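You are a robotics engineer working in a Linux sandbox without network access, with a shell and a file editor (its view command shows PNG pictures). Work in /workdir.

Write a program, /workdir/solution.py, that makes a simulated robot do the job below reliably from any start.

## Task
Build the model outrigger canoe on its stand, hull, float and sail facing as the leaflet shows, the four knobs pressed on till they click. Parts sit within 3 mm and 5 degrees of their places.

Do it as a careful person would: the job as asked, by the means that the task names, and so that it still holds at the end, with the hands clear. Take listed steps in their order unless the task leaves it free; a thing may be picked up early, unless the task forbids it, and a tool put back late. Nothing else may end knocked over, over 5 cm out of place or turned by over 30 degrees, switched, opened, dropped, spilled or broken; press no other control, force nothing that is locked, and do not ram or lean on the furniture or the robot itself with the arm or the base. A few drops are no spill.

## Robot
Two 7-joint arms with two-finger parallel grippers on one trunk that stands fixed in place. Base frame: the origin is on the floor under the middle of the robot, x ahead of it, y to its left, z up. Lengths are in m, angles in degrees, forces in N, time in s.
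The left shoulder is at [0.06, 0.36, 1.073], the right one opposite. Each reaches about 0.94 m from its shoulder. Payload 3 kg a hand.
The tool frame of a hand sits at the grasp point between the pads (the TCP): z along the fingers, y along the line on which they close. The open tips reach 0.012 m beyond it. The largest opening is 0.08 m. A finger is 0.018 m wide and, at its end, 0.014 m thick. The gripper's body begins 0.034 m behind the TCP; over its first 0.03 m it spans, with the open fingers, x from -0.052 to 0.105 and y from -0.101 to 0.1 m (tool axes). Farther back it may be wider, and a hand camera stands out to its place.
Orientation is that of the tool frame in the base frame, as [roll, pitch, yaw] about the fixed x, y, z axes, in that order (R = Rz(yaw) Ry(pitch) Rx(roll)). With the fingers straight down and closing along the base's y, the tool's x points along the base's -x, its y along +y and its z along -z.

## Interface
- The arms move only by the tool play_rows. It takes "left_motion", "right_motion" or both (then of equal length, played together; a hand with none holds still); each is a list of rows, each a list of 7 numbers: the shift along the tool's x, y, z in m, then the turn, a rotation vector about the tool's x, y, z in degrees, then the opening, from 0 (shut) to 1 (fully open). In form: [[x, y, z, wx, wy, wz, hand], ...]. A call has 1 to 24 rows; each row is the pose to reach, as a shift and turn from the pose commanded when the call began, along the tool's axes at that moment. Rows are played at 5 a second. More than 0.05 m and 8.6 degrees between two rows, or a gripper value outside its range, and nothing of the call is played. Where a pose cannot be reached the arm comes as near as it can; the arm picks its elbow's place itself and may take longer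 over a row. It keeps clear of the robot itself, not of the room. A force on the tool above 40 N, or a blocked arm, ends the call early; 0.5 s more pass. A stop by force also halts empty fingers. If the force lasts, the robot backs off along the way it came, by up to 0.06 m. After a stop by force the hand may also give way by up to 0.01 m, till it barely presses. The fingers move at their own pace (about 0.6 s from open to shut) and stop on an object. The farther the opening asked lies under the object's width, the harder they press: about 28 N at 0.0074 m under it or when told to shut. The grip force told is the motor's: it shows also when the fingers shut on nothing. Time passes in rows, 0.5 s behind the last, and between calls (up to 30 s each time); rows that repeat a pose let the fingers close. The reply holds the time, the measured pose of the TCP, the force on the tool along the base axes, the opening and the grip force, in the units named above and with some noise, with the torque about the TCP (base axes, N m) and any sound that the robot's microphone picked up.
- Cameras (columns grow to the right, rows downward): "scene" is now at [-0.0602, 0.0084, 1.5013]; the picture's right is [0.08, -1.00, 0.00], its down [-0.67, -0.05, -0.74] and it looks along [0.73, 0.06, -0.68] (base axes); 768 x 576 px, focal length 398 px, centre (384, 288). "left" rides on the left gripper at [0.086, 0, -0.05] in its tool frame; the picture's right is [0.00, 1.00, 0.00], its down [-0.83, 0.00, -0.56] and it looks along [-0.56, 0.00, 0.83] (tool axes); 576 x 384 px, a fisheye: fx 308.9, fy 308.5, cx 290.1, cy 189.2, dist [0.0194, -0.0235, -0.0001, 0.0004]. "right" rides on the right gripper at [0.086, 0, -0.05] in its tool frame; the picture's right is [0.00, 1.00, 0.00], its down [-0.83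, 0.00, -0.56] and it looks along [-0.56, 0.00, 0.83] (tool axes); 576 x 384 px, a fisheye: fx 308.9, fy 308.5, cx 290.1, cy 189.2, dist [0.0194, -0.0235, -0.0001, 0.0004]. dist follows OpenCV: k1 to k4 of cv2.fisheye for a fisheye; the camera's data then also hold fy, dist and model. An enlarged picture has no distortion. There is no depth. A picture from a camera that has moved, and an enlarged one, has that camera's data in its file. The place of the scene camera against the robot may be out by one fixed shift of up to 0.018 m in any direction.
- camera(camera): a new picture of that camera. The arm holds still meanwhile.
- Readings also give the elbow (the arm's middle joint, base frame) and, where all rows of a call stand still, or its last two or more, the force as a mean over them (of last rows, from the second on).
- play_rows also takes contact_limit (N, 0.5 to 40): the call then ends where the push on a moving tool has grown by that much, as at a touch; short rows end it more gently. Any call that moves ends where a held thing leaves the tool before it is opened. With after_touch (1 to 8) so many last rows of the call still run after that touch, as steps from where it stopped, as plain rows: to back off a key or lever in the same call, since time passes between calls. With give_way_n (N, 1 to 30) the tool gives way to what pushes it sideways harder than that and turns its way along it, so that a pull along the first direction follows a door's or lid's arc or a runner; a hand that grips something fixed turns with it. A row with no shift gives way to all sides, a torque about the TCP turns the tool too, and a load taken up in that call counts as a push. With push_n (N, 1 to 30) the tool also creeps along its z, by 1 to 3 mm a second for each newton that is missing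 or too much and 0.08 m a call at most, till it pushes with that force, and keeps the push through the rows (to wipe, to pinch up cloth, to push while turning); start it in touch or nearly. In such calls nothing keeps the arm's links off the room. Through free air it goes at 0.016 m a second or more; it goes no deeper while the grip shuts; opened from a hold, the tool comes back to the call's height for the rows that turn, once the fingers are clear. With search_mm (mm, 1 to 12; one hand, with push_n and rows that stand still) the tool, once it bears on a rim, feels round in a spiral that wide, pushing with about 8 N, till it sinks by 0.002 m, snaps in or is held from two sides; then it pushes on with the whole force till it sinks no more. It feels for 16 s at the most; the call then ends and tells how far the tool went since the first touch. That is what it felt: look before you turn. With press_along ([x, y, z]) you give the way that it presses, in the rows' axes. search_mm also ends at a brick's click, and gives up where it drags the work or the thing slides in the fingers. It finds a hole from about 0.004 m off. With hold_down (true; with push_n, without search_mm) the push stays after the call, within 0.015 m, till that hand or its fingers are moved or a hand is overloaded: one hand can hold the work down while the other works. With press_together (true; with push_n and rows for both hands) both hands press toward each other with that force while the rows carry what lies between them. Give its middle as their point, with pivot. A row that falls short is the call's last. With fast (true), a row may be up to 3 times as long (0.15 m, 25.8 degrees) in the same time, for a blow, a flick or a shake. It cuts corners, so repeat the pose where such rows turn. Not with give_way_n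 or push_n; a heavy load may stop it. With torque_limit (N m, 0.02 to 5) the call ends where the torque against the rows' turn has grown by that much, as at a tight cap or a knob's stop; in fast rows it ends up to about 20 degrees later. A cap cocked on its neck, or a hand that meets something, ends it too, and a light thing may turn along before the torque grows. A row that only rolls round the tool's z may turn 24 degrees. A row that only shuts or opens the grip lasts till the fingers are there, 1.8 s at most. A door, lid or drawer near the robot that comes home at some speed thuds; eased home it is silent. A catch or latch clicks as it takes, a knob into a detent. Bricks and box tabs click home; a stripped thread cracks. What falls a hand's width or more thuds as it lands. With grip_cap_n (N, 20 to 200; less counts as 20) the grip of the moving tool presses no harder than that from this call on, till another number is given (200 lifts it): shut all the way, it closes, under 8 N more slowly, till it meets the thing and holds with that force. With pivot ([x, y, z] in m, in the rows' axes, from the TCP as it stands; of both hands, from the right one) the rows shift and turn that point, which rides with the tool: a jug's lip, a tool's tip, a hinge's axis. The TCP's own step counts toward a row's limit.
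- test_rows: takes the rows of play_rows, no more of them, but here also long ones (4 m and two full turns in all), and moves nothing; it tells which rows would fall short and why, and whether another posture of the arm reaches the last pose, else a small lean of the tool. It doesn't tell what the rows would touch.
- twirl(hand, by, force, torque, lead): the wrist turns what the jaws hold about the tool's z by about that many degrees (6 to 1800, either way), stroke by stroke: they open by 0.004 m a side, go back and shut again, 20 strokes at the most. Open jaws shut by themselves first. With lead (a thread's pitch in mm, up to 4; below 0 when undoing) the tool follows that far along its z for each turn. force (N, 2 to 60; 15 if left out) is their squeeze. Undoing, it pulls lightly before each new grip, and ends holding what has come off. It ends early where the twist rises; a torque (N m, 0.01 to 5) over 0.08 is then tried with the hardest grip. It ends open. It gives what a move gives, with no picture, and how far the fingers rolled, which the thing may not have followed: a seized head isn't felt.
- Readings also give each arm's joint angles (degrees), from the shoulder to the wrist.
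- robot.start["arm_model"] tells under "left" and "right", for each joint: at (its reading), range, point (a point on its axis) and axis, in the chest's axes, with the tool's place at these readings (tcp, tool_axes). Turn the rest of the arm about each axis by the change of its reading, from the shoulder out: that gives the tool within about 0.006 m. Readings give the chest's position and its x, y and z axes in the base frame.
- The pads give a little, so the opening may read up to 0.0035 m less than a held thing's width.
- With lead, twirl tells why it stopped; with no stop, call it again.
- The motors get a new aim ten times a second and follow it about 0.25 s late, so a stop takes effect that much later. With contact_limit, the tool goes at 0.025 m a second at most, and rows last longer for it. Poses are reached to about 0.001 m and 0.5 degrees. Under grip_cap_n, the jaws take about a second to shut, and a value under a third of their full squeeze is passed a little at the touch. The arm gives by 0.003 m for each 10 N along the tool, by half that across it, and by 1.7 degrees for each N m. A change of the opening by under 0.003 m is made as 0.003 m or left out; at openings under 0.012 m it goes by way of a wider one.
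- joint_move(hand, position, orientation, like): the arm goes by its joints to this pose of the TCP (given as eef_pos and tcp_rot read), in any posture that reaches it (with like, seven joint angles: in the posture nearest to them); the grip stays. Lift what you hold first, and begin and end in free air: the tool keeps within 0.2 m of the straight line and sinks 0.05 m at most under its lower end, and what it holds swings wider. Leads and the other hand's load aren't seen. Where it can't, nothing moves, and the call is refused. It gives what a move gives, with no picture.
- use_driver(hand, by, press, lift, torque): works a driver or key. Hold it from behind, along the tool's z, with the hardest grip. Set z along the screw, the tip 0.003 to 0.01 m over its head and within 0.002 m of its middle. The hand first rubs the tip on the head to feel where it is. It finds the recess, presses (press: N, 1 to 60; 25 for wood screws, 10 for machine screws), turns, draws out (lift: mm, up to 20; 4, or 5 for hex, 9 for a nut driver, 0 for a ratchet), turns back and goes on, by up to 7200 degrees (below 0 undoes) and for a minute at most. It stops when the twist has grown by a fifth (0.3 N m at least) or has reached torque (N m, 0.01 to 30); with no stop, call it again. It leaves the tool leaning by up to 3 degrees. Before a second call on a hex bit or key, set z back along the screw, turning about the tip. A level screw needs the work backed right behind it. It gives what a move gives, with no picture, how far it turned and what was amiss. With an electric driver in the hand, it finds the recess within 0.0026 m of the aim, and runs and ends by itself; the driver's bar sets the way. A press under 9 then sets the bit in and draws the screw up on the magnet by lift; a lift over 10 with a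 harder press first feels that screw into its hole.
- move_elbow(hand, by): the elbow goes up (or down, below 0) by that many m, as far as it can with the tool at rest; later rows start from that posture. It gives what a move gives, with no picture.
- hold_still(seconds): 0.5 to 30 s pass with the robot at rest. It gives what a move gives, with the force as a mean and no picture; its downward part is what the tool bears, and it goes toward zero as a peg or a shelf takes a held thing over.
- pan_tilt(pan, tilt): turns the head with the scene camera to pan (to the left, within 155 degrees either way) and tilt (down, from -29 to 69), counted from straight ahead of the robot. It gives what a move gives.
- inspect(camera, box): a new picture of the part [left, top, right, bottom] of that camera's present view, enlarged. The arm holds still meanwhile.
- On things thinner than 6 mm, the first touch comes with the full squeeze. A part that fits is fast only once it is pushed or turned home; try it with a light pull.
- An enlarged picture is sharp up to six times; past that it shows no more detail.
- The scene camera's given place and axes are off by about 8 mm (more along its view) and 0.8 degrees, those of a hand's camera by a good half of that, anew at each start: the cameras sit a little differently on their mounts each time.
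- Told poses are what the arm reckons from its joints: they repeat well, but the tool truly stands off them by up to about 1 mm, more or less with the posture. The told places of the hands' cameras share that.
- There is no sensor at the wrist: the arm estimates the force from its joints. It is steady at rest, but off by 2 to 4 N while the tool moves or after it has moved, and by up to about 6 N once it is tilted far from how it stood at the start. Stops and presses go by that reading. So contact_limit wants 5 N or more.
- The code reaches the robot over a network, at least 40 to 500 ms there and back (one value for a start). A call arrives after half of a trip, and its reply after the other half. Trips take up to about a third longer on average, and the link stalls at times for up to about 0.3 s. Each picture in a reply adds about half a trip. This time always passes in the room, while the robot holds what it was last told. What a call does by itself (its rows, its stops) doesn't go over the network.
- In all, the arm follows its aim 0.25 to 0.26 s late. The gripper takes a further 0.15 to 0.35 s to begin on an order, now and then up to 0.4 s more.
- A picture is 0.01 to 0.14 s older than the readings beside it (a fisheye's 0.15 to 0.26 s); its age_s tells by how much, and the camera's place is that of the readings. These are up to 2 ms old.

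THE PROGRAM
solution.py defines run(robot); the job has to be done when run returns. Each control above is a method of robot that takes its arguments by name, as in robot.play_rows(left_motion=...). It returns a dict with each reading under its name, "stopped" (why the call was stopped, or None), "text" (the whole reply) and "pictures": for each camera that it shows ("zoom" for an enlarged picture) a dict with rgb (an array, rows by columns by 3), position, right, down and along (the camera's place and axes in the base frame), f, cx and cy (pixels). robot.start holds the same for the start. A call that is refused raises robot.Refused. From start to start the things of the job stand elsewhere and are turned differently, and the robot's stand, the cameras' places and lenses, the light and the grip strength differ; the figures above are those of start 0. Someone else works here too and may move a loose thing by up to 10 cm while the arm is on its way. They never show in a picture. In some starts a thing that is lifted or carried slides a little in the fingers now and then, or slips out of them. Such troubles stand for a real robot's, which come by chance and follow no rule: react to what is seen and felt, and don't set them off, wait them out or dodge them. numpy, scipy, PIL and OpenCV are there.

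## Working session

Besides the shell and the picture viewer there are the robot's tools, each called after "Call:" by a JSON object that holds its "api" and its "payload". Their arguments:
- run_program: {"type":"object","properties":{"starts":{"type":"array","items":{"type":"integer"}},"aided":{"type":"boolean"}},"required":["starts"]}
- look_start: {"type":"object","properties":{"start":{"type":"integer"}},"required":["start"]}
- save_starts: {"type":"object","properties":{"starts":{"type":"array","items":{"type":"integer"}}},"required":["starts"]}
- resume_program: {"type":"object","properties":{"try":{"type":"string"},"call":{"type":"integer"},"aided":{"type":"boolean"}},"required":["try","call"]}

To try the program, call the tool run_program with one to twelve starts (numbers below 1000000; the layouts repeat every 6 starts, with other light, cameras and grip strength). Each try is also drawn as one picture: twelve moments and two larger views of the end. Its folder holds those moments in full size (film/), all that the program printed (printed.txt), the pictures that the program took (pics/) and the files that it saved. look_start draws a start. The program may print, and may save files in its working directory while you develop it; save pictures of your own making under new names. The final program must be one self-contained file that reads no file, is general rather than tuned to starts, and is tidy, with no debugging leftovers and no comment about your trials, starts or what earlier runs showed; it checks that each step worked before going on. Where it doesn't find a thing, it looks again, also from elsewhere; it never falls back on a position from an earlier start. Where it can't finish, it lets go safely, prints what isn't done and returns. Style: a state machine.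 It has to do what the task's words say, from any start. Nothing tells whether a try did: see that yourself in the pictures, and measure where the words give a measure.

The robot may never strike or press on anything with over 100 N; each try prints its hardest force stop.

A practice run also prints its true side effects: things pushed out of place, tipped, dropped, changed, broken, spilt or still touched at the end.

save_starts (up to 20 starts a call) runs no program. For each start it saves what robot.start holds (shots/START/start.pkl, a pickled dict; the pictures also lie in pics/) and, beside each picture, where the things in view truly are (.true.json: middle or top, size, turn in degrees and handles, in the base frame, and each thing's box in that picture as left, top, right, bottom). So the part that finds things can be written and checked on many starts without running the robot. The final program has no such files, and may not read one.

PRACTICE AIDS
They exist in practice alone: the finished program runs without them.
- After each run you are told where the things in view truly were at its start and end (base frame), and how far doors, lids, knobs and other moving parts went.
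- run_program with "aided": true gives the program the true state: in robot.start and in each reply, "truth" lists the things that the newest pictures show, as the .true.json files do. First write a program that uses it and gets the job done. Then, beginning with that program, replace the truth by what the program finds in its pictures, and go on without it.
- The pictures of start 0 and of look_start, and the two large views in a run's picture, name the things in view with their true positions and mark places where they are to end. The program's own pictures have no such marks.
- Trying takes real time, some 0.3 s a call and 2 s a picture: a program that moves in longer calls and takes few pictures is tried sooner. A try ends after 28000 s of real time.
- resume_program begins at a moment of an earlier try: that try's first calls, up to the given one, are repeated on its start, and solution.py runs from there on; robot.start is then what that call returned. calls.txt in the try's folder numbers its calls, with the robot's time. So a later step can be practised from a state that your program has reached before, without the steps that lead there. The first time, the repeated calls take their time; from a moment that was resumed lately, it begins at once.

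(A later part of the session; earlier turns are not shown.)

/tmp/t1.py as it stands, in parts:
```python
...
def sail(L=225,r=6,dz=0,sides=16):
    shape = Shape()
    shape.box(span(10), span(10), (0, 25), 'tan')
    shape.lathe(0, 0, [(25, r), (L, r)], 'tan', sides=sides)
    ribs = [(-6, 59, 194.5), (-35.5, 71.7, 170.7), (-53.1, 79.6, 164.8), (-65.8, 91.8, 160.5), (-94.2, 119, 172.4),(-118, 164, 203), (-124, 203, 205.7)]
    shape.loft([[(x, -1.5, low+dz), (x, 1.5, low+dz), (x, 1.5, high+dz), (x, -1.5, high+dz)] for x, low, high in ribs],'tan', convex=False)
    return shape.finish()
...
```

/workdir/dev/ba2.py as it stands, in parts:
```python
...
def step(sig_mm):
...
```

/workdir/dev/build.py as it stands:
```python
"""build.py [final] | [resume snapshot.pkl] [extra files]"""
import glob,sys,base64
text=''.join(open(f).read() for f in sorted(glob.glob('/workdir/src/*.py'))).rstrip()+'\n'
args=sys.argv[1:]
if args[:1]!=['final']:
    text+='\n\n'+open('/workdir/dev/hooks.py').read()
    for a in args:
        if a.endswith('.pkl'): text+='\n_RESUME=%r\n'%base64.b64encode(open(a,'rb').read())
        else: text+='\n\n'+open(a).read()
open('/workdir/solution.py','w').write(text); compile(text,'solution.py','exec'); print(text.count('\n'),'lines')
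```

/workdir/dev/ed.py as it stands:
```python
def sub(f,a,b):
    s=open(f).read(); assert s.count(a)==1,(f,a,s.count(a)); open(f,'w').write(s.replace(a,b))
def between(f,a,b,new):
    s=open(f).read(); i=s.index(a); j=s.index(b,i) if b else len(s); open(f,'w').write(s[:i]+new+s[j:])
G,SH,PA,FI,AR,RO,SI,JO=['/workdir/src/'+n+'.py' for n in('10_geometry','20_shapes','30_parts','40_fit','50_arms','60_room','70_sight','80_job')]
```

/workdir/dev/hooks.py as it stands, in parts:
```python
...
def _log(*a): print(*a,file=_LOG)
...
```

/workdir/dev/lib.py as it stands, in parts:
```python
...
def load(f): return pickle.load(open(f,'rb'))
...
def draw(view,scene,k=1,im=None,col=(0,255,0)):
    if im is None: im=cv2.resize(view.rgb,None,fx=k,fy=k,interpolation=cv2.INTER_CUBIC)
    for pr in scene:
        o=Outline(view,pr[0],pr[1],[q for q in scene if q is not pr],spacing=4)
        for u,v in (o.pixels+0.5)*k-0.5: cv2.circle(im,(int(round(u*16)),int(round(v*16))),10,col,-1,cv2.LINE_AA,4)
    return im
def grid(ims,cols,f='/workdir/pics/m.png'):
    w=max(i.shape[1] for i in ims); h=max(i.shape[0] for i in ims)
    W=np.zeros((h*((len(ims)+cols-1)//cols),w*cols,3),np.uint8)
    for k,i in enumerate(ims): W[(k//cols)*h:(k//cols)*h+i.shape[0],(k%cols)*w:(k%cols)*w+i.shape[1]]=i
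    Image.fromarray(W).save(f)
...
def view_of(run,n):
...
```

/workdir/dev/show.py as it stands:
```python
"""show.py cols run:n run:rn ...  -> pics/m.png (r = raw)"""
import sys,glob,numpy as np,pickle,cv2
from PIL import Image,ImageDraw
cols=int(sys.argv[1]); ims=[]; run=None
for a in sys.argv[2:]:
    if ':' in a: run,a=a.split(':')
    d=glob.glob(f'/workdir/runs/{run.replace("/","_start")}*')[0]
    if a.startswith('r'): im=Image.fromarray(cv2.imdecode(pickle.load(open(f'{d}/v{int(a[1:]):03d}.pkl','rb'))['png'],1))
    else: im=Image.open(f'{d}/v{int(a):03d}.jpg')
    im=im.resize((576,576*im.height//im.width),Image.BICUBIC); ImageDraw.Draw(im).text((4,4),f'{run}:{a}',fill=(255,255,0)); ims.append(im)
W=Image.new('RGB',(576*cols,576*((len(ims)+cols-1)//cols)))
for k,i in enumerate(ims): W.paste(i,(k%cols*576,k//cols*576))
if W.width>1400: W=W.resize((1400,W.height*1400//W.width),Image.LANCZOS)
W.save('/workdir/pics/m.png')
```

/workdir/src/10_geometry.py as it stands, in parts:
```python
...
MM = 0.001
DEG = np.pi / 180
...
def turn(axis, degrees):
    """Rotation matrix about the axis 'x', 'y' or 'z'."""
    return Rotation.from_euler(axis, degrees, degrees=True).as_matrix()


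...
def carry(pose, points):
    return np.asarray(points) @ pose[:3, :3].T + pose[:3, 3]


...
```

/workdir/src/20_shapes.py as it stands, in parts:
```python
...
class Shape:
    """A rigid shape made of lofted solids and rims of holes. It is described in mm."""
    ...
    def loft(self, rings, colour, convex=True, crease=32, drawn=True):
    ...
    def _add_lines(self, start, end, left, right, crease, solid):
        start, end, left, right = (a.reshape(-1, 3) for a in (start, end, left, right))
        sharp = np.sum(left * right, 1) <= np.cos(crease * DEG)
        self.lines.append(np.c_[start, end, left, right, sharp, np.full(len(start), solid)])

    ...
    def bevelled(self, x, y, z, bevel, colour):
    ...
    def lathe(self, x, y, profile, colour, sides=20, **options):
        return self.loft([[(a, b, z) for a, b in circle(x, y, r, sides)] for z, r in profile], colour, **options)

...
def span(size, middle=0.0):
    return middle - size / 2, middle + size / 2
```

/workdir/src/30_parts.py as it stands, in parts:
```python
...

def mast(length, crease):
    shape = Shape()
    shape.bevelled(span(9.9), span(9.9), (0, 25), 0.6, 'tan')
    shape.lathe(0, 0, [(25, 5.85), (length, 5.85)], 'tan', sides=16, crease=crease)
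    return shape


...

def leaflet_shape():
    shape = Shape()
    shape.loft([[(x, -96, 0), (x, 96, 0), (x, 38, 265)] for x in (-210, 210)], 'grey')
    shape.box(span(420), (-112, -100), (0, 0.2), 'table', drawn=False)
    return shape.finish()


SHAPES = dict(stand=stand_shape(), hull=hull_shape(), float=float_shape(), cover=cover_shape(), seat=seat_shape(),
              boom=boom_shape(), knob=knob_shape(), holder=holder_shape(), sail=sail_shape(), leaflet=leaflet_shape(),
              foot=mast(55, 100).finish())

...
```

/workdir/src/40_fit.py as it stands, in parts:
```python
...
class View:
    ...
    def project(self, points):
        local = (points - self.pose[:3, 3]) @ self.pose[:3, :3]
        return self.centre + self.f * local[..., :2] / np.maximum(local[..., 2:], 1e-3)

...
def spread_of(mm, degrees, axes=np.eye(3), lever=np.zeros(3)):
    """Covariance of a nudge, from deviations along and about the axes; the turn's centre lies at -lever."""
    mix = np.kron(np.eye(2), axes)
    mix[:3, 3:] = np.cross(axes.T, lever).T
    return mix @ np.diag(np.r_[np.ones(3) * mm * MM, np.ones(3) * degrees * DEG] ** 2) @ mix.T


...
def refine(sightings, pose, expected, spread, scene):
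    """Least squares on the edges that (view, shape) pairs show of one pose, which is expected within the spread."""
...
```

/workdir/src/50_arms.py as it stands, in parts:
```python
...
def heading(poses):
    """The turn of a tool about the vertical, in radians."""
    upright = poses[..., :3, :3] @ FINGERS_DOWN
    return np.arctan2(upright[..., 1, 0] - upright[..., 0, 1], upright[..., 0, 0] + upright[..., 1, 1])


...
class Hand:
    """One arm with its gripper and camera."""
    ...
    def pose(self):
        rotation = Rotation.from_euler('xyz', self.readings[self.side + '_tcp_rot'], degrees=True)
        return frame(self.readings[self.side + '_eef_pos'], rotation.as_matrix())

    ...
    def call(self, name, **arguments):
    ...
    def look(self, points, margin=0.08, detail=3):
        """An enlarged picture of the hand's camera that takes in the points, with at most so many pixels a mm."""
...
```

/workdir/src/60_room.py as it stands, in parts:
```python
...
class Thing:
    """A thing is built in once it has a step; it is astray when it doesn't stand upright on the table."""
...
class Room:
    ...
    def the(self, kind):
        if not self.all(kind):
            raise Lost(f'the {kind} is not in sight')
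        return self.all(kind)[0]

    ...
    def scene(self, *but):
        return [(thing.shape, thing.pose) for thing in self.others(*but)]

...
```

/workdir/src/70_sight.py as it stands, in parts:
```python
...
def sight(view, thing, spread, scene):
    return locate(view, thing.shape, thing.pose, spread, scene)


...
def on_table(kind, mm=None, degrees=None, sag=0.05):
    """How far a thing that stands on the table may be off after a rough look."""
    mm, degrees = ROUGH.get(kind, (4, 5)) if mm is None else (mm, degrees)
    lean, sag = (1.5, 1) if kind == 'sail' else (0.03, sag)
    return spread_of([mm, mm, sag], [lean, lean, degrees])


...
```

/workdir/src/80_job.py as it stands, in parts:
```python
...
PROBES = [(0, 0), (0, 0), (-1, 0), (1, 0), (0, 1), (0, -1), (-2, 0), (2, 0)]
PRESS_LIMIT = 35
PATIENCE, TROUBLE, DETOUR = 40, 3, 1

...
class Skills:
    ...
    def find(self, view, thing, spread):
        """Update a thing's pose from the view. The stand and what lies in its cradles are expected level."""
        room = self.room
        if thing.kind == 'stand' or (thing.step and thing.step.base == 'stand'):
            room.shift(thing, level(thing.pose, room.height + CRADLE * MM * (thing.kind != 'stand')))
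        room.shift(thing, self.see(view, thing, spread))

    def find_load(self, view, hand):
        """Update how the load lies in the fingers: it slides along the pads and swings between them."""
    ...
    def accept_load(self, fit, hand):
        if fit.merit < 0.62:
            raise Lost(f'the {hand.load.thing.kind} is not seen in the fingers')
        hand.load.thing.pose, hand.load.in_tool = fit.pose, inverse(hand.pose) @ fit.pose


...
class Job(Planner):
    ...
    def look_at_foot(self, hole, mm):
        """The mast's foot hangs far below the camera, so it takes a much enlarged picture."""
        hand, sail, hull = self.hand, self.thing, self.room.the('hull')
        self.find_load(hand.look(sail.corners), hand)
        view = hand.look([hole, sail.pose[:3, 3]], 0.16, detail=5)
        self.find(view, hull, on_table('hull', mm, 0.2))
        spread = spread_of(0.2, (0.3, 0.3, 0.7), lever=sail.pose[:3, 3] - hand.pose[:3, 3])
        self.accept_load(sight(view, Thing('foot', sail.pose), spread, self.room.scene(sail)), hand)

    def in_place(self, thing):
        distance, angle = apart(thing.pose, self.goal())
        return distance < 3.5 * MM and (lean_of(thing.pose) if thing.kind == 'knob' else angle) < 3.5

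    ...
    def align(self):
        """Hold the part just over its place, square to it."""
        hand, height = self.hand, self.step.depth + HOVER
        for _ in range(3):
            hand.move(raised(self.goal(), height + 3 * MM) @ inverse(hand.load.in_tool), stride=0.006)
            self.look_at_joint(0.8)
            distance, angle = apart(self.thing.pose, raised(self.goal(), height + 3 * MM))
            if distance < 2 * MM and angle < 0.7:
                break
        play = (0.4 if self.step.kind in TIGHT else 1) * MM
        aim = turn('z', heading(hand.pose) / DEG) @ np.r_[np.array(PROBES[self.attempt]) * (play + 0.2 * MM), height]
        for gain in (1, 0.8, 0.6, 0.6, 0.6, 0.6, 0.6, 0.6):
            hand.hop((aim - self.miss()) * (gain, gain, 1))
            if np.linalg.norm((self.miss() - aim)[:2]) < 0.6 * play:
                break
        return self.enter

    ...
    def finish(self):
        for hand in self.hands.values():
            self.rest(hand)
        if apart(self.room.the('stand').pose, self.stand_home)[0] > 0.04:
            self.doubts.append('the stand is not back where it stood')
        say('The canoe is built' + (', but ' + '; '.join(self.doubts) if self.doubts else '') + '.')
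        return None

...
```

```bash
cd /workdir; for r in $(grep -l "MISS hull enter align" runs/03[68]*/log.txt); do echo $r; sed -n '/== bring hull/,/== seat hull/p' $r | grep -E "fit stand|MISS|== enter" -A1 | grep -v "^--\|view\|== align" | cut -c1-150 | head -22; done
```

```text
runs/036_start31/log.txt
   fit stand q 0.60 p 0.67 c 0.95 n 531 d [ 0.69 -0.56  0.39  0.28 -0.07 -0.09] at [626.6  72.8 740.4] -89.9 [-0.1 -0.3]
c59 117.0 play_rows r 12  [723.7  31.9 885.4] yaw 90 F [-2.2  0.5 -2.7] w 47.9 g 44 j3 4 j7 -58 ey -0.21 
   fit stand q 0.65 p 0.66 c 0.90 n 387 d [-0.62  0.63  0.23  0.32  0.15 -0.07] at [626.   73.4 740.2] -90.0 [ 0.1 -0.3]
c62 122.2 play_rows r 8  [671.8  72.  820.5] yaw 90 F [-0.1  1.  -2.5] w 47.9 g 44 j3 5 j7 -53 ey -0.19 
   MISS hull align enter probe 0 [-0.08 -0.23  7.94]
== enter hull (call 66, 37s cpu)
c67 128.4 play_rows r 4  [671.8  73.1 799.5] yaw 90 F [-3.2 -2.   3.2] w 47.9 g 44 j3 5 j7 -53 ey -0.19 
   MISS hull enter align probe 1 [ 0.   -0.15 12.64]
   MISS hull align enter probe 1 [ 0.05 -0.32  8.83]
== enter hull (call 74, 39s cpu)
c75 138.6 play_rows r 5  [672.2  73.3 799.5] yaw 90 F [-4.1 -2.8  5. ] w 47.9 g 44 j3 5 j7 -53 ey -0.19 
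   MISS hull enter align probe 2 [ 0.46 -0.11 11.24]
   MISS hull align enter probe 2 [-1.35 -0.02  7.65]
== enter hull (call 81, 41s cpu)
c82 146.5 play_rows r 4  [671.8  72.2 795.9] yaw 90 F [ 0.   0.6 -1.4] w 47.9 g 44 j3 4 j7 -53 ey -0.19 
   MISS hull enter seat probe 2 [-0.79  0.04  0.26]
== seat hull (call 83, 41s cpu)
runs/036_start32/log.txt
   fit stand q 0.61 p 0.71 c 0.92 n 421 d [-1.08 -0.21  0.61  0.1  -0.47 -0.27] at [625.3  74.2 740.6] -90.1 [-0.5 -0.1]
c105 187.8 play_rows r 12  [739.4  34.5 888. ] yaw 90 F [ 1.2 -2.8 -3.1] w 48.1 g 27 j3 1 j7 -60 ey -0.20 
   fit stand q 0.61 p 0.66 c 0.93 n 363 d [-0.07  0.65  0.08  0.35  0.11 -0.01] at [625.2  74.9 740.1] -90.1 [ 0.1 -0.3]
c107 191.8 play_rows r 8  [670.2  73.4 822.8] yaw 90 F [-0.3 -1.1 -2. ] w 48.1 g 26 j3 -0 j7 -55 ey -0.18 
   MISS hull align enter probe 0 [ 0.41 -0.44  8.14]
== enter hull (call 111, 50s cpu)
c112 197.8 play_rows r 5  [671.2  74.7 800.1] yaw 90 F [-2.2 -1.3  7.1] w 48.1 g 27 j3 0 j7 -55 ey -0.18 
   MISS hull enter align probe 1 [ 0.45 -0.51 11.94]
   MISS hull align enter probe 1 [ 0.05 -0.28  8.64]
== enter hull (call 118, 52s cpu)
c119 205.2 play_rows r 5  [671.5  74.5 800. ] yaw 90 F [-2.4 -3.2  6.7] w 48.1 g 27 j3 0 j7 -55 ey -0.18 
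   MISS hull enter align probe 2 [-0.1   0.13 10.64]
   MISS hull align enter probe 2 [-0.92 -0.21  8.75]
== enter hull (call 125, 53s cpu)
c126 212.6 play_rows r 5  [670.8  74.  796.4] yaw 90 F [ 2.2 -0.4 -3. ] w 48.1 g 27 j3 0 j7 -54 ey -0.18 
   MISS hull enter seat probe 2 [-0.84 -0.5  -0.15]
== seat hull (call 127, 54s cpu)
runs/038_start34/log.txt
   fit stand q 0.65 p 0.71 c 1.00 n 412 d [ 0.2  -0.27  0.56  0.25 -0.42 -0.23] at [626.   98.  740.5] -90.4 [-0.4 -0.2]
c72 121.2 play_rows r 12  [722.4  59.1 884.9] yaw 90 F [-0.3 -0.8 -2.7] w 48.0 g 29 j3 9 j7 -54 ey -0.21 
   fit stand q 0.70 p 0.73 c 0.98 n 495 d [-0.01  0.52 -0.22  0.46  0.08 -0.23] at [625.8  98.7 739.8] -90.4 [ 0.1 -0.4]
c76 127.1 play_rows r 8  [671.1  97.5 820.2] yaw 90 F [ 0.7 -0.1 -2.1] w 48.0 g 29 j3 9 j7 -49 ey -0.19 
   MISS hull align enter probe 0 [0.04 0.26 8.77]
== enter hull (call 82, 33s cpu)
c83 135.2 play_rows r 5  [671.5  97.4 797.4] yaw 89 F [-0.9 -1.9  2.4] w 48.0 g 29 j3 9 j7 -49 ey -0.19 
   MISS hull enter align probe 1 [-0.15 -0.33 11.07]
   MISS hull align enter probe 1 [ 0.25 -0.13  8.77]
== enter hull (call 92, 35s cpu)
c93 145.8 play_rows r 5  [671.6  97.5 797.3] yaw 90 F [-3.7 -3.3  4. ] w 48.0 g 29 j3 9 j7 -49 ey -0.19 
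   MISS hull enter align probe 2 [ 0.06 -0.23 10.5 ]
   MISS hull align enter probe 2 [-1.23  0.08  8.39]
== enter hull (call 103, 36s cpu)
c104 158.1 play_rows r 5  [670.9  96.8 794.8] yaw 90 F [ 0.5 -0.8 -1.8] w 48.0 g 29 j3 9 j7 -48 ey -0.19 
   MISS hull enter seat probe 2 [-0.85  0.07  0.31]
== seat hull (call 106, 37s cpu)
```

```bash
cd /workdir; cat > dev/miss.py <<'E'
import sys,glob,re,collections,numpy as np
np.set_printoptions(precision=2,suppress=True,linewidth=200)
A=collections.defaultdict(list); N=collections.defaultdict(list)
for f in [f for a in sys.argv[1:] for f in sorted(glob.glob(f'/workdir/runs/{a}*/log.txt'))]:
    for m in re.finditer(r'MISS (\w+) (\w+) (\w+) probe (\d) \[(.*)\]',open(f).read()):
        v=np.array(m[5].split(),float)
        if m[2]=='align': last=v
        elif m[3]=='seat': A[m[1]].append(np.r_[last[:2],v]); N[m[1]].append(int(m[4]))
for k,v in A.items():
    v=np.array(v); print(k,len(v),'probes',np.bincount(N[k]),'aimed',v[:,:2].mean(0),'in',v[:,2:].mean(0),'sd',v[:,2:].std(0),'pushed',(v[:,2:4]-v[:,:2]).mean(0))
    if k in('hull','float'): print(v.T)
E
python3 dev/miss.py 036 038; sed -n '/== bring float/,/== seat float/p' $(grep -l "MISS float enter align" runs/03[68]*/log.txt) | grep -E "fit |MISS|== enter" -A1 | grep -v "^--\|view\|== align" | cut -c1-150 | tail -22
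```

```text
hull 8 probes [5 0 3] aimed [-0.53  0.04] in [-0.35 -0.14  0.01] sd [0.4  0.21 0.19] pushed [ 0.18 -0.18]
[[-0.42 -1.35 -0.92  0.11 -0.28 -0.   -0.16 -1.23]
 [-0.02 -0.02 -0.21 -0.02  0.16  0.04  0.29  0.08]
 [-0.41 -0.79 -0.84  0.2  -0.18  0.1  -0.05 -0.85]
 [-0.2   0.04 -0.5  -0.31  0.2  -0.23 -0.18  0.07]
 [ 0.05  0.26 -0.15 -0.11 -0.17 -0.21  0.09  0.31]]
float 8 probes [7 0 1] aimed [-0.26  0.01] in [-0.79  0.22  0.87] sd [0.42 0.27 0.74] pushed [-0.53  0.21]
[[-1.   -0.07 -0.25 -0.16 -0.47 -0.09 -0.42  0.35]
 [ 0.29 -0.32  0.17  0.08  0.03 -0.08 -0.29  0.2 ]
 [-1.6  -1.31 -0.3  -0.88 -0.71 -0.53 -0.64 -0.39]
 [ 0.83 -0.07  0.22  0.12  0.26  0.27  0.26 -0.1 ]
 [ 0.57  0.26  2.75  0.64  0.62  0.59  0.46  1.07]]
cover 16 probes [16] aimed [-0.04 -0.02] in [0.01 0.07 7.47] sd [0.35 0.35 0.45] pushed [0.05 0.09]
seat 16 probes [16] aimed [-0.02 -0.01] in [0.4  0.06 6.22] sd [0.31 0.2  0.93] pushed [0.42 0.07]
boom 16 probes [16] aimed [0.03 0.1 ] in [-0.1   0.09 14.01] sd [0.34 0.26 0.57] pushed [-0.13 -0.01]
knob 32 probes [31  1] aimed [-0.05 -0.05] in [-0.5   0.01  3.98] sd [0.52 0.29 0.5 ] pushed [-0.45  0.06]
sail 8 probes [8] aimed [ 0.12 -0.05] in [ 0.49 -0.22 21.33] sd [1.44 0.34 0.37] pushed [ 0.37 -0.17]
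   fit float q 0.83 p 0.85 c 1.00 n 317 d [ 0.01 -0.01  0.08 -0.06  0.01  0.01] at [575.5  89.7 768.1] -89.8 [-0.   0.4]
   fit stand q 0.75 p 0.70 c 0.70 n 229 d [-0.26 -1.   -0.43  0.04  0.05 -0.01] at [626.1  88.8 739.6] -89.6 [ 0.1 -0. ]
c100 180.3 play_rows l 6  [575.7 102.7 787. ] yaw -90 F [ 0.2 -1.5  0.7] w 22.6 g 32 j3 11 j7 -53 ey 0.28 
   MISS float align enter probe 1 [0.28 0.11 8.92]
== enter float (call 100, 42s cpu)
c101 182.0 play_rows l 5  [576.1 104.4 781. ] yaw -89 F [-3.8  4.4  7.5] w 22.6 g 33 j3 10 j7 -53 ey 0.28 
   fit float q 0.86 p 0.87 c 1.00 n 319 d [-0.11 -0.84  0.72 -2.65  0.54  0.03] at [576.1  89.  760.3] -89.2 [0.4 3.2]
   fit stand q 0.72 p 0.70 c 0.67 n 272 d [-0.07  1.25 -0.24 -0.09  0.02  0.06] at [626.   90.  739.8] -89.5 [0.  0.1]
c103 184.3 play_rows l 3  [575.7 103.1 788.9] yaw -89 F [-0.7 -1.2 -1.1] w 22.6 g 33 j3 10 j7 -53 ey 0.28 
   fit float q 0.85 p 0.85 c 1.00 n 309 d [ 0.01 -0.07  0.14 -0.24  0.01  0.  ] at [575.7  87.7 768.2] -89.3 [0.5 3. ]
   fit stand q 0.75 p 0.74 c 0.73 n 229 d [-0.07  0.44 -0.28 -0.09  0.06  0.01] at [625.9  90.5 739.7] -89.5 [0.1 0.1]
   MISS float enter align probe 2 [ 2.36  0.23 11.45]
   fit float q 0.86 p 0.88 c 1.00 n 306 d [-0.04 -0.03 -0.02  0.01  0.05 -0.02] at [575.1  89.8 768.3] -89.6 [0. 0.]
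   fit stand q 0.70 p 0.69 c 0.69 n 290 d [ 0.    0.1  -0.27 -0.1  -0.   -0.01] at [625.9  90.6 739.7] -89.5 [-0.   0.1]
c107 189.1 play_rows l 6  [575.6 105.5 786.7] yaw -90 F [-0.5 -1.3  1.6] w 22.6 g 33 j3 8 j7 -50 ey 0.27 
   MISS float align enter probe 2 [-1.    0.29  8.49]
== enter float (call 107, 44s cpu)
c108 190.8 play_rows l 5  [575.9 105.5 778.8] yaw -90 F [-2.6 -1.1  3.8] w 22.6 g 33 j3 8 j7 -50 ey 0.27 
   fit float q 0.84 p 0.84 c 1.00 n 305 d [-0.03 -0.02 -0.13 -0.02  0.05 -0.01] at [576.   91.2 757.2] -89.7 [0.1 0.1]
   fit stand q 0.72 p 0.65 c 0.78 n 255 d [-0.25 -0.66 -0.23  0.05 -0.14 -0.06] at [625.7  89.9 739.8] -89.6 [-0.1 -0. ]
   MISS float enter seat probe 2 [-1.6   0.83  0.57]
== seat float (call 109, 45s cpu)
```

```bash
cd /workdir; for s in 25 27; do sed -n '/== pick sail/,/== fitted sail/p' runs/038_start$s/log.txt | grep -E "fit (sail|foot)|MISS|== (enter|seat|check)" -A1 | grep -v "^--\|== align\|fit hull" | cut -c1-140 | tail -36; done | cut -c1-130 | head -60; n=$(sed -n '/== enter sail/,$p' runs/038_start27/log.txt | grep -m1 -o "view [0-9]*" | cut -d' ' -f2); python3 dev/show.py 2 038/27:$n $((n+1))
```

```text
   fit sail q 0.76 p 0.69 c 0.96 n 227 d [-0.46  0.24  0.36  0.22 -0.01  0.39] at [ 794.4 -247.8  748. ] 153.5 [ 1.4 -0.8]
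c533 883.9 play_rows r 1  [ 800.  -251.2  985.1] yaw 3 F [1.9 0.8 1. ] w 31.8 g 0 j3 1 j7 5 ey -0.32 
   fit sail q 0.78 p 0.70 c 0.97 n 230 d [ 0.38  0.21  0.32  0.02 -0.29  0.03] at [ 794.8 -247.6  748.4] 153.5 [ 1.1 -0.8]
c536 887.2 play_rows r 2  [ 799.2 -251.4  972.1] yaw 3 F [ 0.6 -0.6  1.4] w 31.8 g 0 j3 1 j7 5 ey -0.32 
   fit sail q 0.75 p 0.68 c 0.97 n 186 d [-1.75 -0.66 -0.39 -0.19  0.64  1.1 ] at [ 794.8 -246.9  788.6] 154.6 [ 1.3 -1. ]
   fit sail q 0.76 p 0.69 c 0.97 n 186 d [-1.71 -0.67 -0.89 -0.22  0.87  1.07] at [ 794.9 -246.9  788.1] 154.6 [ 1.6 -0.9]
== bring sail (call 541, 132s cpu)
   fit sail q 0.70 p 0.59 c 1.00 n 216 d [-3.89  5.7  -0.68  1.93  1.28  0.21] at [664.8  55.3 820.3] -89.0 [ 1.1 -2.2]
   fit sail q 0.70 p 0.60 c 1.00 n 220 d [-4.01  5.88  0.34  2.44  1.59  0.32] at [664.7  55.5 821.4] -88.9 [ 1.4 -2.7]
   fit sail q 0.72 p 0.64 c 0.95 n 238 d [ 0.82 -2.25  7.92 -0.17  0.04 -0.45] at [669.5  47.4 828.9] -89.7 [-0.1 -0.1]
c548 view 106 right f=1403
   fit foot q 0.60 p 0.55 c 1.00 n 95 d [ 2.97 -5.24 -0.22 -1.37 -0.78 -0.08] at [667.8  50.1 820.2] -89.1 [ 0.3 -0.8]
   fit sail q 0.71 p 0.61 c 1.00 n 217 d [-2.68  3.99  0.4   1.2   0.81  0.54] at [666.1  53.8 809.3] -88.6 [ 0.6 -1.1]
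   fit sail q 0.71 p 0.60 c 1.00 n 222 d [-2.73  4.    1.    1.46  0.98  0.61] at [666.1  53.8 809.9] -88.5 [ 0.8 -1.3]
c553 view 108 right f=1377
   fit foot q 0.61 p 0.56 c 0.96 n 93 d [ 2.63 -4.23 -0.06 -1.1  -0.7  -0.02] at [668.8  49.5 809.2] -88.6 [-0.1  0. ]
c554 914.5 play_rows r 1  [ 667.2   52.3 1021.5] yaw 119 F [ 0.  -0.3 -0.2] w 11.8 g 27 j3 8 j7 -82 ey -0.23 
   fit sail q 0.72 p 0.67 c 0.92 n 235 d [ 0.07 -0.19  0.   -0.06 -0.01 -0.22] at [667.   48.9 808.5] -89.3 [0.4 0.2]
   fit sail q 0.72 p 0.61 c 1.00 n 219 d [-2.83  4.62  0.58  1.42  0.89  0.28] at [664.1  53.7 809.1] -88.8 [ 1.3 -1.3]
c558 view 110 right f=1367
   fit foot q 0.60 p 0.55 c 0.92 n 93 d [-0.01  0.13  0.04  0.03 -0.01 -0.11] at [667.   49.  808.5] -89.4 [0.4 0.1]
c559 921.4 play_rows r 6  [ 667.3   53.1 1018.1] yaw 119 F [ 0.5 -0.2 -0.2] w 11.8 g 27 j3 8 j7 -82 ey -0.23 
   MISS sail align enter probe 0 [ 0.06 -0.15 27.53]
== enter sail (call 561, 137s cpu)
c562 927.0 play_rows r 4  [ 668.1   53.2 1012.1] yaw 119 F [ 0.  -1.7 -0.1] w 11.8 g 27 j3 8 j7 -82 ey -0.23 
   fit sail q 0.72 p 0.66 c 0.92 n 228 d [-0.02 -0.26 -0.08 -0.03  0.04  0.71] at [668.   49.9 799.1] -88.7 [0.5 0.2]
   fit sail q 0.72 p 0.65 c 0.92 n 228 d [ 0.   -0.29 -0.02 -0.02  0.05  0.72] at [668.   49.8 799.2] -88.7 [0.5 0.2]
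c566 view 112 right f=1345
   fit foot q 0.57 p 0.52 c 0.88 n 73 d [-0.1   0.4   0.01  0.11  0.03  0.1 ] at [668.   50.2 799.1] -88.6 [0.5 0.1]
   MISS sail enter seat probe 0 [ 0.34  0.14 21.16]
== seat sail (call 566, 139s cpu)
c567 934.7 play_rows r 11  [668.2  53.2 991.6] yaw 119 F [ 0.3 -0.3  1.1] w 11.8 g 27 j3 8 j7 -82 ey -0.22 
== check sail (call 569, 139s cpu)
c571 view 113 right f=392
   fit sail q 0.62 p 0.58 c 0.99 n 180 d [-1.09  1.41  1.23 -1.02  0.65  0.3 ] at [666.6  51.2 779.2] -89.1 [0.7 1. ]
== fitted sail (call 571, 139s cpu)
   fit sail q 0.78 p 0.72 c 0.97 n 273 d [-0.81  1.16  0.39 -0.12 -0.37  0.34] at [ 837.  -226.7  748.1] 152.0 [ 0.5 -0.7]
c498 690.1 play_rows r 1  [ 837.  -229.6  986.3] yaw 2 F [-0.1  0.  -0.8] w 32.0 g 0 j3 -0 j7 8 ey -0.31 
   fit sail q 0.80 p 0.74 c 0.97 n 279 d [-0.6  -0.16 -0.26  0.03 -0.13  0.21] at [ 836.4 -226.9  747.9] 152.2 [ 0.3 -0.7]
c501 692.7 play_rows r 2  [ 837.2 -229.2  972.1] yaw 2 F [-1.2 -0.4  2. ] w 32.0 g 0 j3 0 j7 7 ey -0.31 
   fit sail q 0.79 p 0.73 c 0.98 n 241 d [-2.02 -0.49  1.94 -0.11  0.79  0.79] at [ 834.3 -227.1  790.1] 153.0 [ 1.2 -0.8]
   fit sail q 0.81 p 0.73 c 0.96 n 244 d [-1.68 -0.41  1.92 -0.1   0.78  0.17] at [ 834.6 -227.   790. ] 152.4 [ 1.2 -0.8]
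== bring sail (call 506, 125s cpu)
   fit sail q 0.72 p 0.63 c 0.93 n 290 d [-0.46 -0.12  0.27  0.07  0.14 -0.31] at [667.6  73.9 824.3] -90.3 [ 0.2 -0.4]
   fit sail q 0.75 p 0.66 c 0.91 n 292 d [-0.39 -0.31  0.85  0.34  0.29 -0.24] at [667.7  73.7 824.9] -90.3 [ 0.4 -0.6]
c513 view 100 right f=1295
   fit foot q 0.70 p 0.65 c 1.00 n 106 d [-0.05  0.01  0.04 -0.    0.01  0.07] at [667.5  73.9 824.3] -90.3 [ 0.2 -0.4]
   fit sail q 0.77 p 0.71 c 0.83 n 290 d [ 0.12 -0.37  0.21  0.02  0.02  0.07] at [668.2  74.8 808.4] -90.2 [ 0.2 -0.4]
   fit sail q 0.77 p 0.70 c 0.83 n 290 d [ 0.13 -0.37  0.34  0.15  0.09  0.12] at [668.2  74.8 808.5] -90.1 [ 0.3 -0.5]
c518 view 102 right f=1261
   fit foot q 0.71 p 0.65 c 0.88 n 103 d [-0.08  0.2   0.04  0.04  0.02  0.09] at [668.1  75.  808.4] -90.1 [ 0.3 -0.4]
c519 715.8 play_rows r 6  [ 669.8   71.2 1016.8] yaw 120 F [-0.4  0.   0.5] w 11.8 g 36 j3 10 j7 -86 ey -0.23 
   MISS sail align enter probe 0 [ 0.07  0.04 27.4 ]
== enter sail (call 521, 129s cpu)
c522 720.7 play_rows r 4  [ 670.1   72.9 1010.6] yaw 120 F [-0.9  0.4  1.4] w 11.8 g 36 j3 11 j7 -86 ey -0.23 
   fit sail q 0.77 p 0.68 c 0.93 n 283 d [ 0.05 -0.44  0.02 -0.08  0.01 -0.09] at [669.3  73.7 799.4] -89.9 [ 0.1 -0. ]
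   fit sail q 0.77 p 0.68 c 0.93 n 281 d [ 0.08 -0.47  0.08 -0.06  0.01 -0.09] at [669.3  73.7 799.5] -89.9 [ 0.1 -0. ]
c526 view 104 right f=1248
   fit foot q 0.67 p 0.58 c 0.84 n 82 d [-0.15  0.27  0.03  0.07  0.04  0.12] at [669.1  74.  799.4] -89.8 [ 0.1 -0.1]
   MISS sail enter seat probe 0 [-0.29  0.01 21.45]
```

View /workdir/pics/m.png

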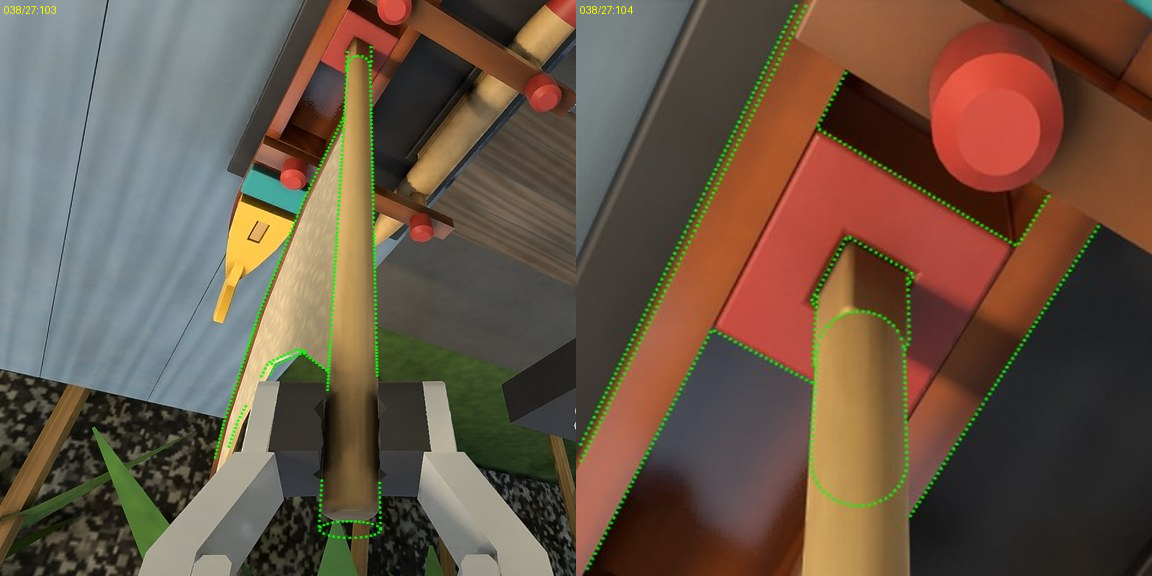

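```bash
cd /workdir; export OMP_NUM_THREADS=1; python3 - <<'E'
exec(open('/workdir/dev/lib.py').read())
ims=[]
for run,n,i in (('038_start25',107,0),('038_start25',109,0),('038_start27',101,0)):
    v=view_of(run,n); k,p,e=v.d['fits'][i]
    im=draw(v,[(SHAPES[k],p)],k=2); c=v.project(carry(p,[0,0,0.1]))*2
    ims.append(im[:,int(c[0])-290:int(c[0])+150])
grid(ims,3)
E
```

```text
(no output)
```

View /workdir/pics/m.png

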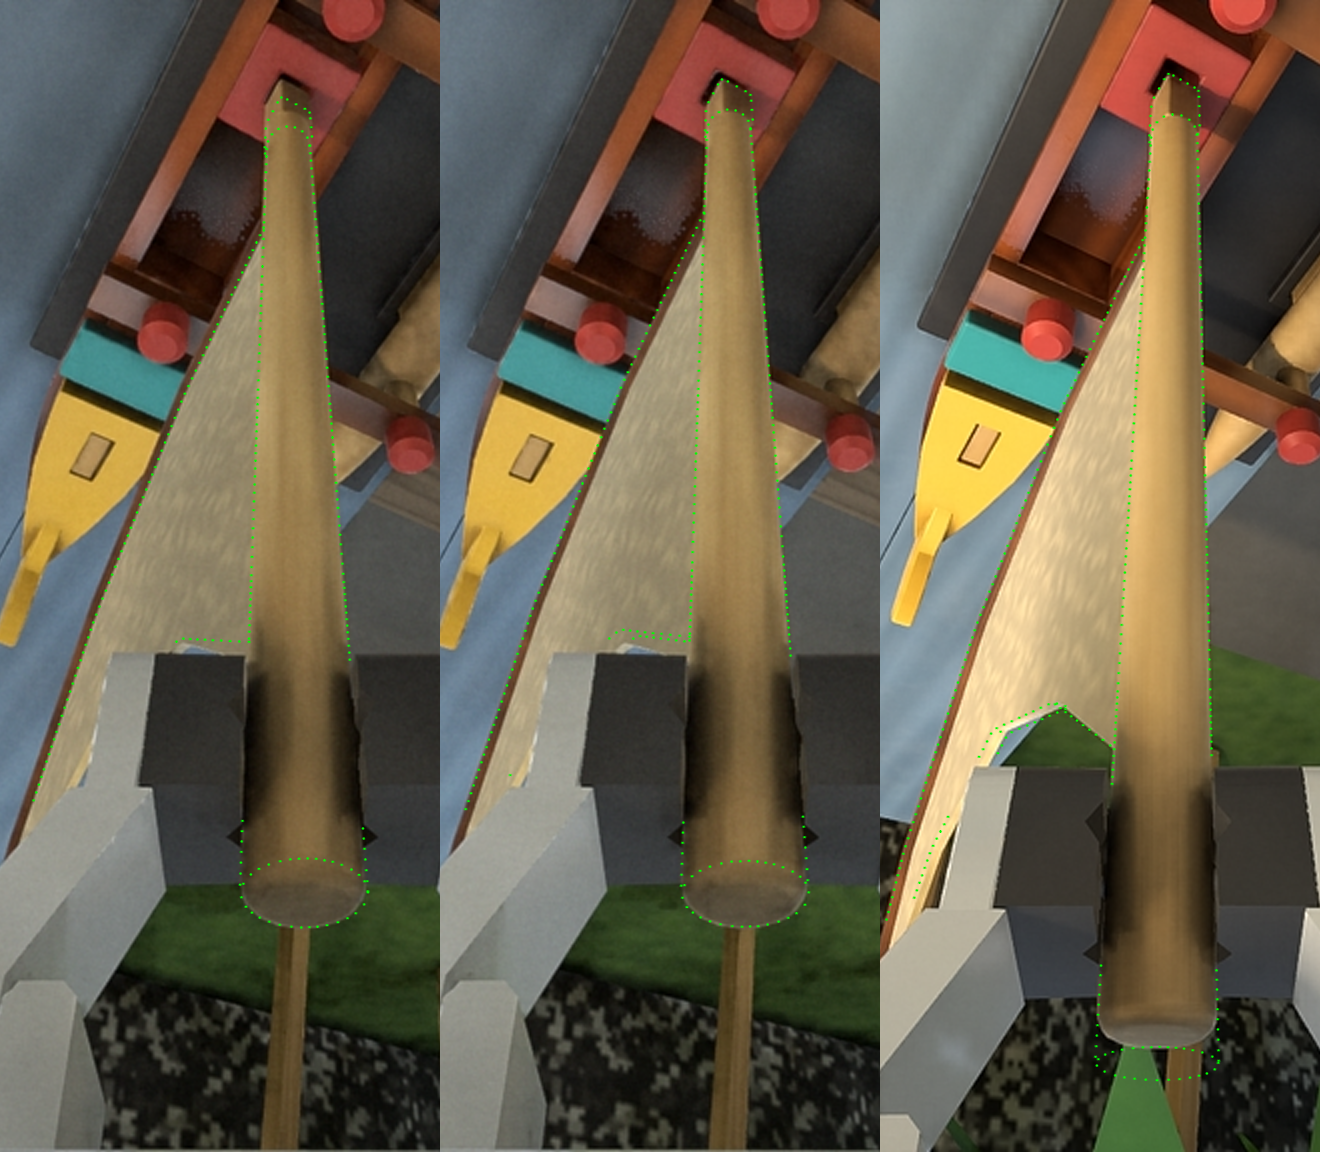

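```bash
cd /workdir; export OMP_NUM_THREADS=1 OPENBLAS_NUM_THREADS=1; cat > dev/ba_sail.py <<'E'
exec(open('/workdir/dev/lib.py').read())
V=[]
for run in ('038_start25','038_start26','038_start27','038_start34'):
    fs=sorted(glob.glob(f'/workdir/runs/{run}/v*.pkl')); last=None
    for f in fs[-14:]:
        d=load(f); n=int(f[-7:-4])
        F=[x for x in d['fits'] if x[0]=='sail']
        if not F: continue
        p=F[0][1]
        nx=f.replace('v%03d'%n,'v%03d'%(n+1))
        if os.path.exists(nx):
            for x in load(nx)['fits']:
                if x[0]=='foot': p=x[1]
        V.append((view_of(run,n),p,[(SHAPES[k],q) for k,q,_ in d['things'] if k in('holder','hull')]))
V=V[::1]; print(len(V))
P0=np.array([222,5.85,1.0,1.5, 56.5,192, 69.2,168.2, 77.1,162.3, 89.3,158, 116.5,170, 161.5,200.5, 200.5,203.2,-35.5,-53.1,-65.8,-94.2,-117.5,-123.5])
def mk(P):
    s=Shape(); s.bevelled(span(9.9),span(9.9),(0,25),0.6,'tan')
    s.lathe(0,0,[(25,P[1]),(P[0]-P[2],P[1]),(P[0],P[1]-P[2])],'tan',sides=16,crease=50)
    xs=[-5.8,*P[18:]]; t=P[3]
    s.loft([[(x,-t,lo),(x,t,lo),(x,t,hi),(x,-t,hi)] for x,(lo,hi) in zip(xs,P[4:18].reshape(-1,2))],'tan',convex=False)
    return s.finish()
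def ev(P):
    s=mk(P); F=[refine([(v,s)],p,p,spread_of([1,1,0.7],[.3,.3,1]),sc) for v,p,sc in V]
    return np.mean([f.quality+0.5*f.proof for f in F]),F
best,F=ev(P0); print(best,np.mean([f.quality for f in F])); P=P0.copy(); t0=time.time()
steps=np.r_[1,.15,.5,.5,[2]*20]
for rnd in range(3):
    for i in range(len(P)):
        for sg in(1,-1):
            moved=False
            while True:
                Q=P.copy(); Q[i]+=sg*steps[i]/(1+rnd)
                if Q[17]<=Q[16]+.5 or Q[2]<.2 or Q[3]<.3: break
                e,F2=ev(Q)
                if e>best+3e-4: best,P,F,moved=e,Q,F2,True
                else: break
            if moved: break
    print(rnd,round(best,3),np.mean([f.quality for f in F]).round(3),P.round(2).tolist(),round(time.time()-t0),flush=True)
    print(np.round([(f.pose[2,3]-p[2,3])*1e3 for f,(v,p,sc) in zip(F,V)],1))
E
timeout 570 python3 dev/ba_sail.py
```

```text
30
1.0846459613634019 0.7488615355278044
0 1.242 0.838 [224.0, 6.0, 1.0, 0.5, 62.5, 194.0, 71.2, 168.2, 81.1, 162.3, 91.3, 158.0, 120.5, 170.0, 161.5, 198.5, 200.5, 203.2, -35.5, -53.1, -65.8, -94.2, -117.5, -123.5] 14
[-0.5 -0.6 -0.9  0.8  0.7  0.6  0.7  0.7  0.1  0.3  0.6  1.   0.8  0.6  0.6  0.2  0.6 -0.1 -0.1 -0.6 -0.4  0.8  0.4 -0.5 -0.7  0.8  0.9  0.9  1.4  0.7]
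1 1.274 0.862 [224.0, 6.0, 1.0, 0.75, 63.5, 194.0, 73.2, 168.2, 82.1, 162.3, 92.3, 157.0, 121.5, 168.0, 163.5, 198.5, 200.5, 203.2, -35.5, -53.1, -65.8, -94.2, -117.5, -123.5] 27
[-0.5 -0.6 -0.9  0.8  0.7  0.6  0.7  0.6  0.   0.3  0.7  1.   0.8  0.6  0.6  0.4  0.8  0.1 -0.1 -0.5 -0.3  0.8  0.5 -0.5 -0.7  0.7  0.8  0.9  1.4  0.7]
2 1.289 0.872 [224.0, 6.0, 1.0, 0.92, 63.5, 193.33, 73.87, 168.87, 82.77, 162.3, 94.3, 157.0, 121.5, 168.0, 163.5, 198.5, 200.5, 203.2, -35.5, -53.1, -65.8, -94.2, -117.5, -123.5] 41
[-0.6 -0.8 -0.9  0.8  0.7  0.6  0.7  0.5 -0.   0.3  0.7  1.   0.8  0.6  0.6  0.3  0.7 -0.2 -0.5 -0.6 -0.5  0.7  0.4 -0.5 -0.7  0.8  0.8  1.   1.4  0.6]
```

```bash
cd /workdir; export OMP_NUM_THREADS=1 OPENBLAS_NUM_THREADS=1; python3 - <<'E'
s=open('/workdir/dev/ba_sail.py').read()
s=s[:s.index('P0=')]+'''
P0=np.array([224,6,1.0,1.0, 56.5,193.3, 69.2,168.9, 77.1,162.3, 89.3,157, 116.5,168, 161.5,198.5, 200.5,203.2, 63.5,73.9,82.8,94.3,121.5,166])
xs=[-5.8,-35.5,-53.1,-65.8,-94.2,-117.5,-123.5]
def mk(P):
    s=Shape(); s.bevelled(span(9.9),span(9.9),(0,25),0.6,'tan')
    s.lathe(0,0,[(25,P[1]),(P[0]-P[2],P[1]),(P[0],P[1]-P[2])],'tan',sides=16,crease=50)
    t=P[3]
    c=s.loft([[(x,-t,lo),(x,t,lo),(x,t,hi),(x,-t,hi)] for x,(lo,hi) in zip(xs,P[4:18].reshape(-1,2))],'tan',convex=False)
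    for side in(-1,1):
        pts=np.array([(x,side*t,z) for x,z in zip(xs,P[18:])])*MM; n=np.tile([0,side,0.],(len(pts)-1,1))
        s._add_lines(pts[:-1],pts[1:],n,n,0,c)
    return s.finish()
'''+s[s.index('def ev(P)'):].replace('[2]*20','[2]*20').replace("Q[17]<=Q[16]+.5","Q[17]<=Q[16]+.5 or np.any(Q[18:]<Q[4:16:2]+3)")
open('/workdir/dev/ba_sail2.py','w').write(s)
E
timeout 570 python3 dev/ba_sail2.py
```

```text
30
1.1911736550317689 0.7964529756213888
0 1.256 0.847 [224.0, 6.0, 1.0, 1.0, 60.5, 193.3, 59.2, 168.9, 79.1, 162.3, 91.3, 157.0, 118.5, 168.0, 161.5, 186.5, 202.5, 203.2, 63.5, 73.9, 82.8, 94.3, 121.5, 166.0] 13
[-0.7 -0.9 -0.9  0.8  0.8  0.6  0.8  0.4 -0.   0.3  0.7  1.   0.8  0.6  0.5  0.1  0.6 -0.2 -0.6 -0.6 -0.6  0.6  0.3 -0.6 -0.6  0.9  1.   1.   1.5  0.6]
1 1.261 0.85 [224.0, 6.0, 1.0, 1.0, 59.5, 193.3, 59.2, 168.9, 79.1, 162.3, 91.3, 157.0, 118.5, 167.0, 162.5, 186.5, 202.5, 203.2, 63.5, 73.9, 82.8, 94.3, 121.5, 166.0] 23
[-0.7 -0.9 -0.9  0.8  0.9  0.7  0.8  0.4 -0.   0.3  0.7  1.   0.8  0.6  0.5  0.2  0.7 -0.2 -0.6 -0.5 -0.5  0.6  0.3 -0.6 -0.6  0.9  1.   1.1  1.5  0.6]
2 1.27 0.857 [224.33, 5.95, 1.0, 0.83, 58.83, 193.3, 59.2, 168.9, 79.77, 162.3, 91.3, 157.67, 118.5, 167.0, 162.5, 187.17, 202.5, 203.2, 63.5, 73.9, 82.8, 94.3, 121.5, 166.0] 34
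[-0.5 -0.8 -1.   0.7  0.8  0.6  0.7  0.6  0.1  0.4  0.6  0.9  0.8  0.7  0.6  0.5  0.6  0.1 -0.4 -0.7 -0.5  0.7  0.4 -0.6 -0.6  0.9  0.9  1.   1.5  0.7]
```

```bash
cd /workdir; export OMP_NUM_THREADS=1 OPENBLAS_NUM_THREADS=1; python3 - <<'E'
exec(open('/workdir/dev/ed.py').read())
between(PA,"def mast(length, crease):","def leaflet_shape",'''def mast(top, crease):
    shape = Shape()
    shape.bevelled(span(9.9), span(9.9), (0, 25), 0.6, 'tan')
    shape.lathe(0, 0, [(25, 5.95)] + top, 'tan', sides=16, crease=crease)
    return shape


def sail_shape():
    shape = mast([(222.7, 6), (223.7, 5)], 50)
    ribs = [(-5.8, 62, 193.3), (-35.5, 73, 168.9), (-53.1, 82, 162.3), (-65.8, 93, 157), (-94.2, 121, 168),
            (-117.5, 163, 198.5), (-123.5, 200.5, 203.2)]
    shape.loft([[(x, -1, low), (x, 1, low), (x, 1, high), (x, -1, high)] for x, low, high in ribs], 'tan', convex=False)
    return shape.finish()


''')
sub(PA,"foot=mast(55, 100).finish()","foot=mast([(55, 5.95)], 100).finish()")
between(JO,"        hand, sail, hull = self.hand, self.thing, self.room.the('hull')\n","    def in_place(",'''        hand, sail, hull = self.hand, self.thing, self.room.the('hull')
        former = sail.pose
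        self.find_load(hand.look(sail.corners), hand)
        view = hand.look([hole, sail.pose[:3, 3]], 0.16, detail=5)
        self.find(view, hull, on_table('hull', mm, 0.2))
        spread = spread_of(0.2, (0.3, 0.3, 0.7), lever=sail.pose[:3, 3] - hand.pose[:3, 3])
        new, old = (sight(view, Thing('foot', pose), spread, self.room.scene(sail)) for pose in (sail.pose, former))
        self.accept_load(old if old.merit > new.merit + 0.05 else new, hand)

''')
sub(JO,"PRESS_LIMIT = 35\n","LEAD = dict(hull=0.6 * MM, float=0.6 * MM, knob=0.4 * MM)\nPRESS_LIMIT = 35\n")
sub(JO,'''        aim = turn('z', heading(hand.pose) / DEG) @ np.r_[np.array(PROBES[self.attempt]) * (play + 0.2 * MM), height]
''','''        probe = np.array(PROBES[self.attempt]) * (play + 0.2 * MM) - (LEAD.get(self.step.kind, 0), 0)
        aim = turn('z', heading(hand.pose) / DEG) @ np.r_[probe, height]
''')
E
cat dev/t_survey.py | head -40; timeout 280 python3 dev/t_survey.py runs 036 038
```

```text
exec(open('/workdir/dev/data.py').read())
def judge(name,vs,T):
    t0=time.time(); room=Room(); measure_table(room,vs); take_stock(room,vs,KIT); msg=[]; left=list(room.things)
    for k,p in T:
        c=[t for t in left if t.kind==k and np.linalg.norm(t.middle-carry(p,SHAPES[k].middle))<(0.03 if k in('leaflet','sail') else 0.015)]
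        if not c: msg.append('MISS '+k); continue
        left.remove(c[0]); per=dict(seat=180,boom=180,holder=90,knob=1e-9).get(k,360); d=(yaw_of(c[0].pose)-yaw_of(p)+per/2)%per-per/2
        if abs(d)>6: msg.append(f'YAW {k} {d:.0f}')
    have={k for k,p in T}; msg+=['FALSE %s %s'%(t.kind,(t.middle*1e3).round()) for t in left if t.kind in have]
    print(name,'%.0fs'%(time.time()-t0),'%.3f %.3f %.3f'%(room.front,room.right,room.left),msg,flush=True)
if sys.argv[1]=='runs':
    for d in sorted(sum((glob.glob(f'/workdir/runs/{r}*') for r in sys.argv[2:]),[])):
        run=os.path.basename(d); judge(run,[view_of(run,n) for n in(5,6)],truth(int(run.split('start')[1])%6))
else:
    for s in range(int(sys.argv[1]),int(sys.argv[2])): judge(s,[start_view(s,x) for x in('left','right')],truth(s))
036_start30 10s 0.526 -0.539 0.695 []
036_start31 10s 0.526 -0.539 0.694 []
036_start32 10s 0.527 -0.540 0.697 []
036_start33 11s 0.525 -0.537 0.694 []
036_start34 12s 0.527 -0.538 0.695 []
036_start35 11s 0.524 -0.537 0.696 []
038_start25 10s 0.524 -0.537 0.693 []
038_start26 10s 0.524 -0.540 0.697 []
038_start27 10s 0.524 -0.540 0.694 []
038_start34 11s 0.527 -0.539 0.695 []
```

```bash
cd /workdir; cat > dev/inject.py <<'E'
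# practice only: let the load go on its way, to try the recovery
_RNG=np.random.default_rng(SEED); _play=Hand.play; _DONE=set()
def _p(self,poses,**o):
    job=_N['job']; step=job.step
    if self.load and job.state_name in('bring','hold_aside') and step.name not in _DONE and any(w in step.name for w in INJECT) and len(poses)>2 and _RNG.random()<0.6:
        _DONE.add(step.name); k=int(_RNG.integers(2,len(poses)+1)); _play(self,poses[:k],**o)
        small=self.load.thing.shape.radius<0.08; w=_RNG.normal(size=3)*[1,1,0]; w=w/np.linalg.norm(w)*_RNG.uniform(0,8.4)
        n=4 if small else 1; op=min(1,(self.width+0.012)/0.08)
        key=self.side+'_motion'
        self.robot.play_rows(**{key:[[0,0,-0.004*i*small,*map(float,w*i),0] for i in range(1,n+1)]+[[0,0,-0.004*n*small,*map(float,w*n),op]]})
        self.robot.play_rows(**{key:[[0,0,-0.004*i,*map(float,-w*i),op] for i in range(1,n+1)]})
        _log('INJECT',step.name,(self.pose[:3,3]*1e3).round())
        self.call('play_rows',**{key:[[0,0,0,0,0,0,0]]})
    return _play(self,poses,**o)
Hand.play=_p
E
echo "SEED=1; INJECT=('cover','seat','boom','knob','sail'); PATIENCE=25" > /tmp/cfg.py; python3 dev/build.py /tmp/cfg.py dev/inject.py
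```

```text
2307 lines
```

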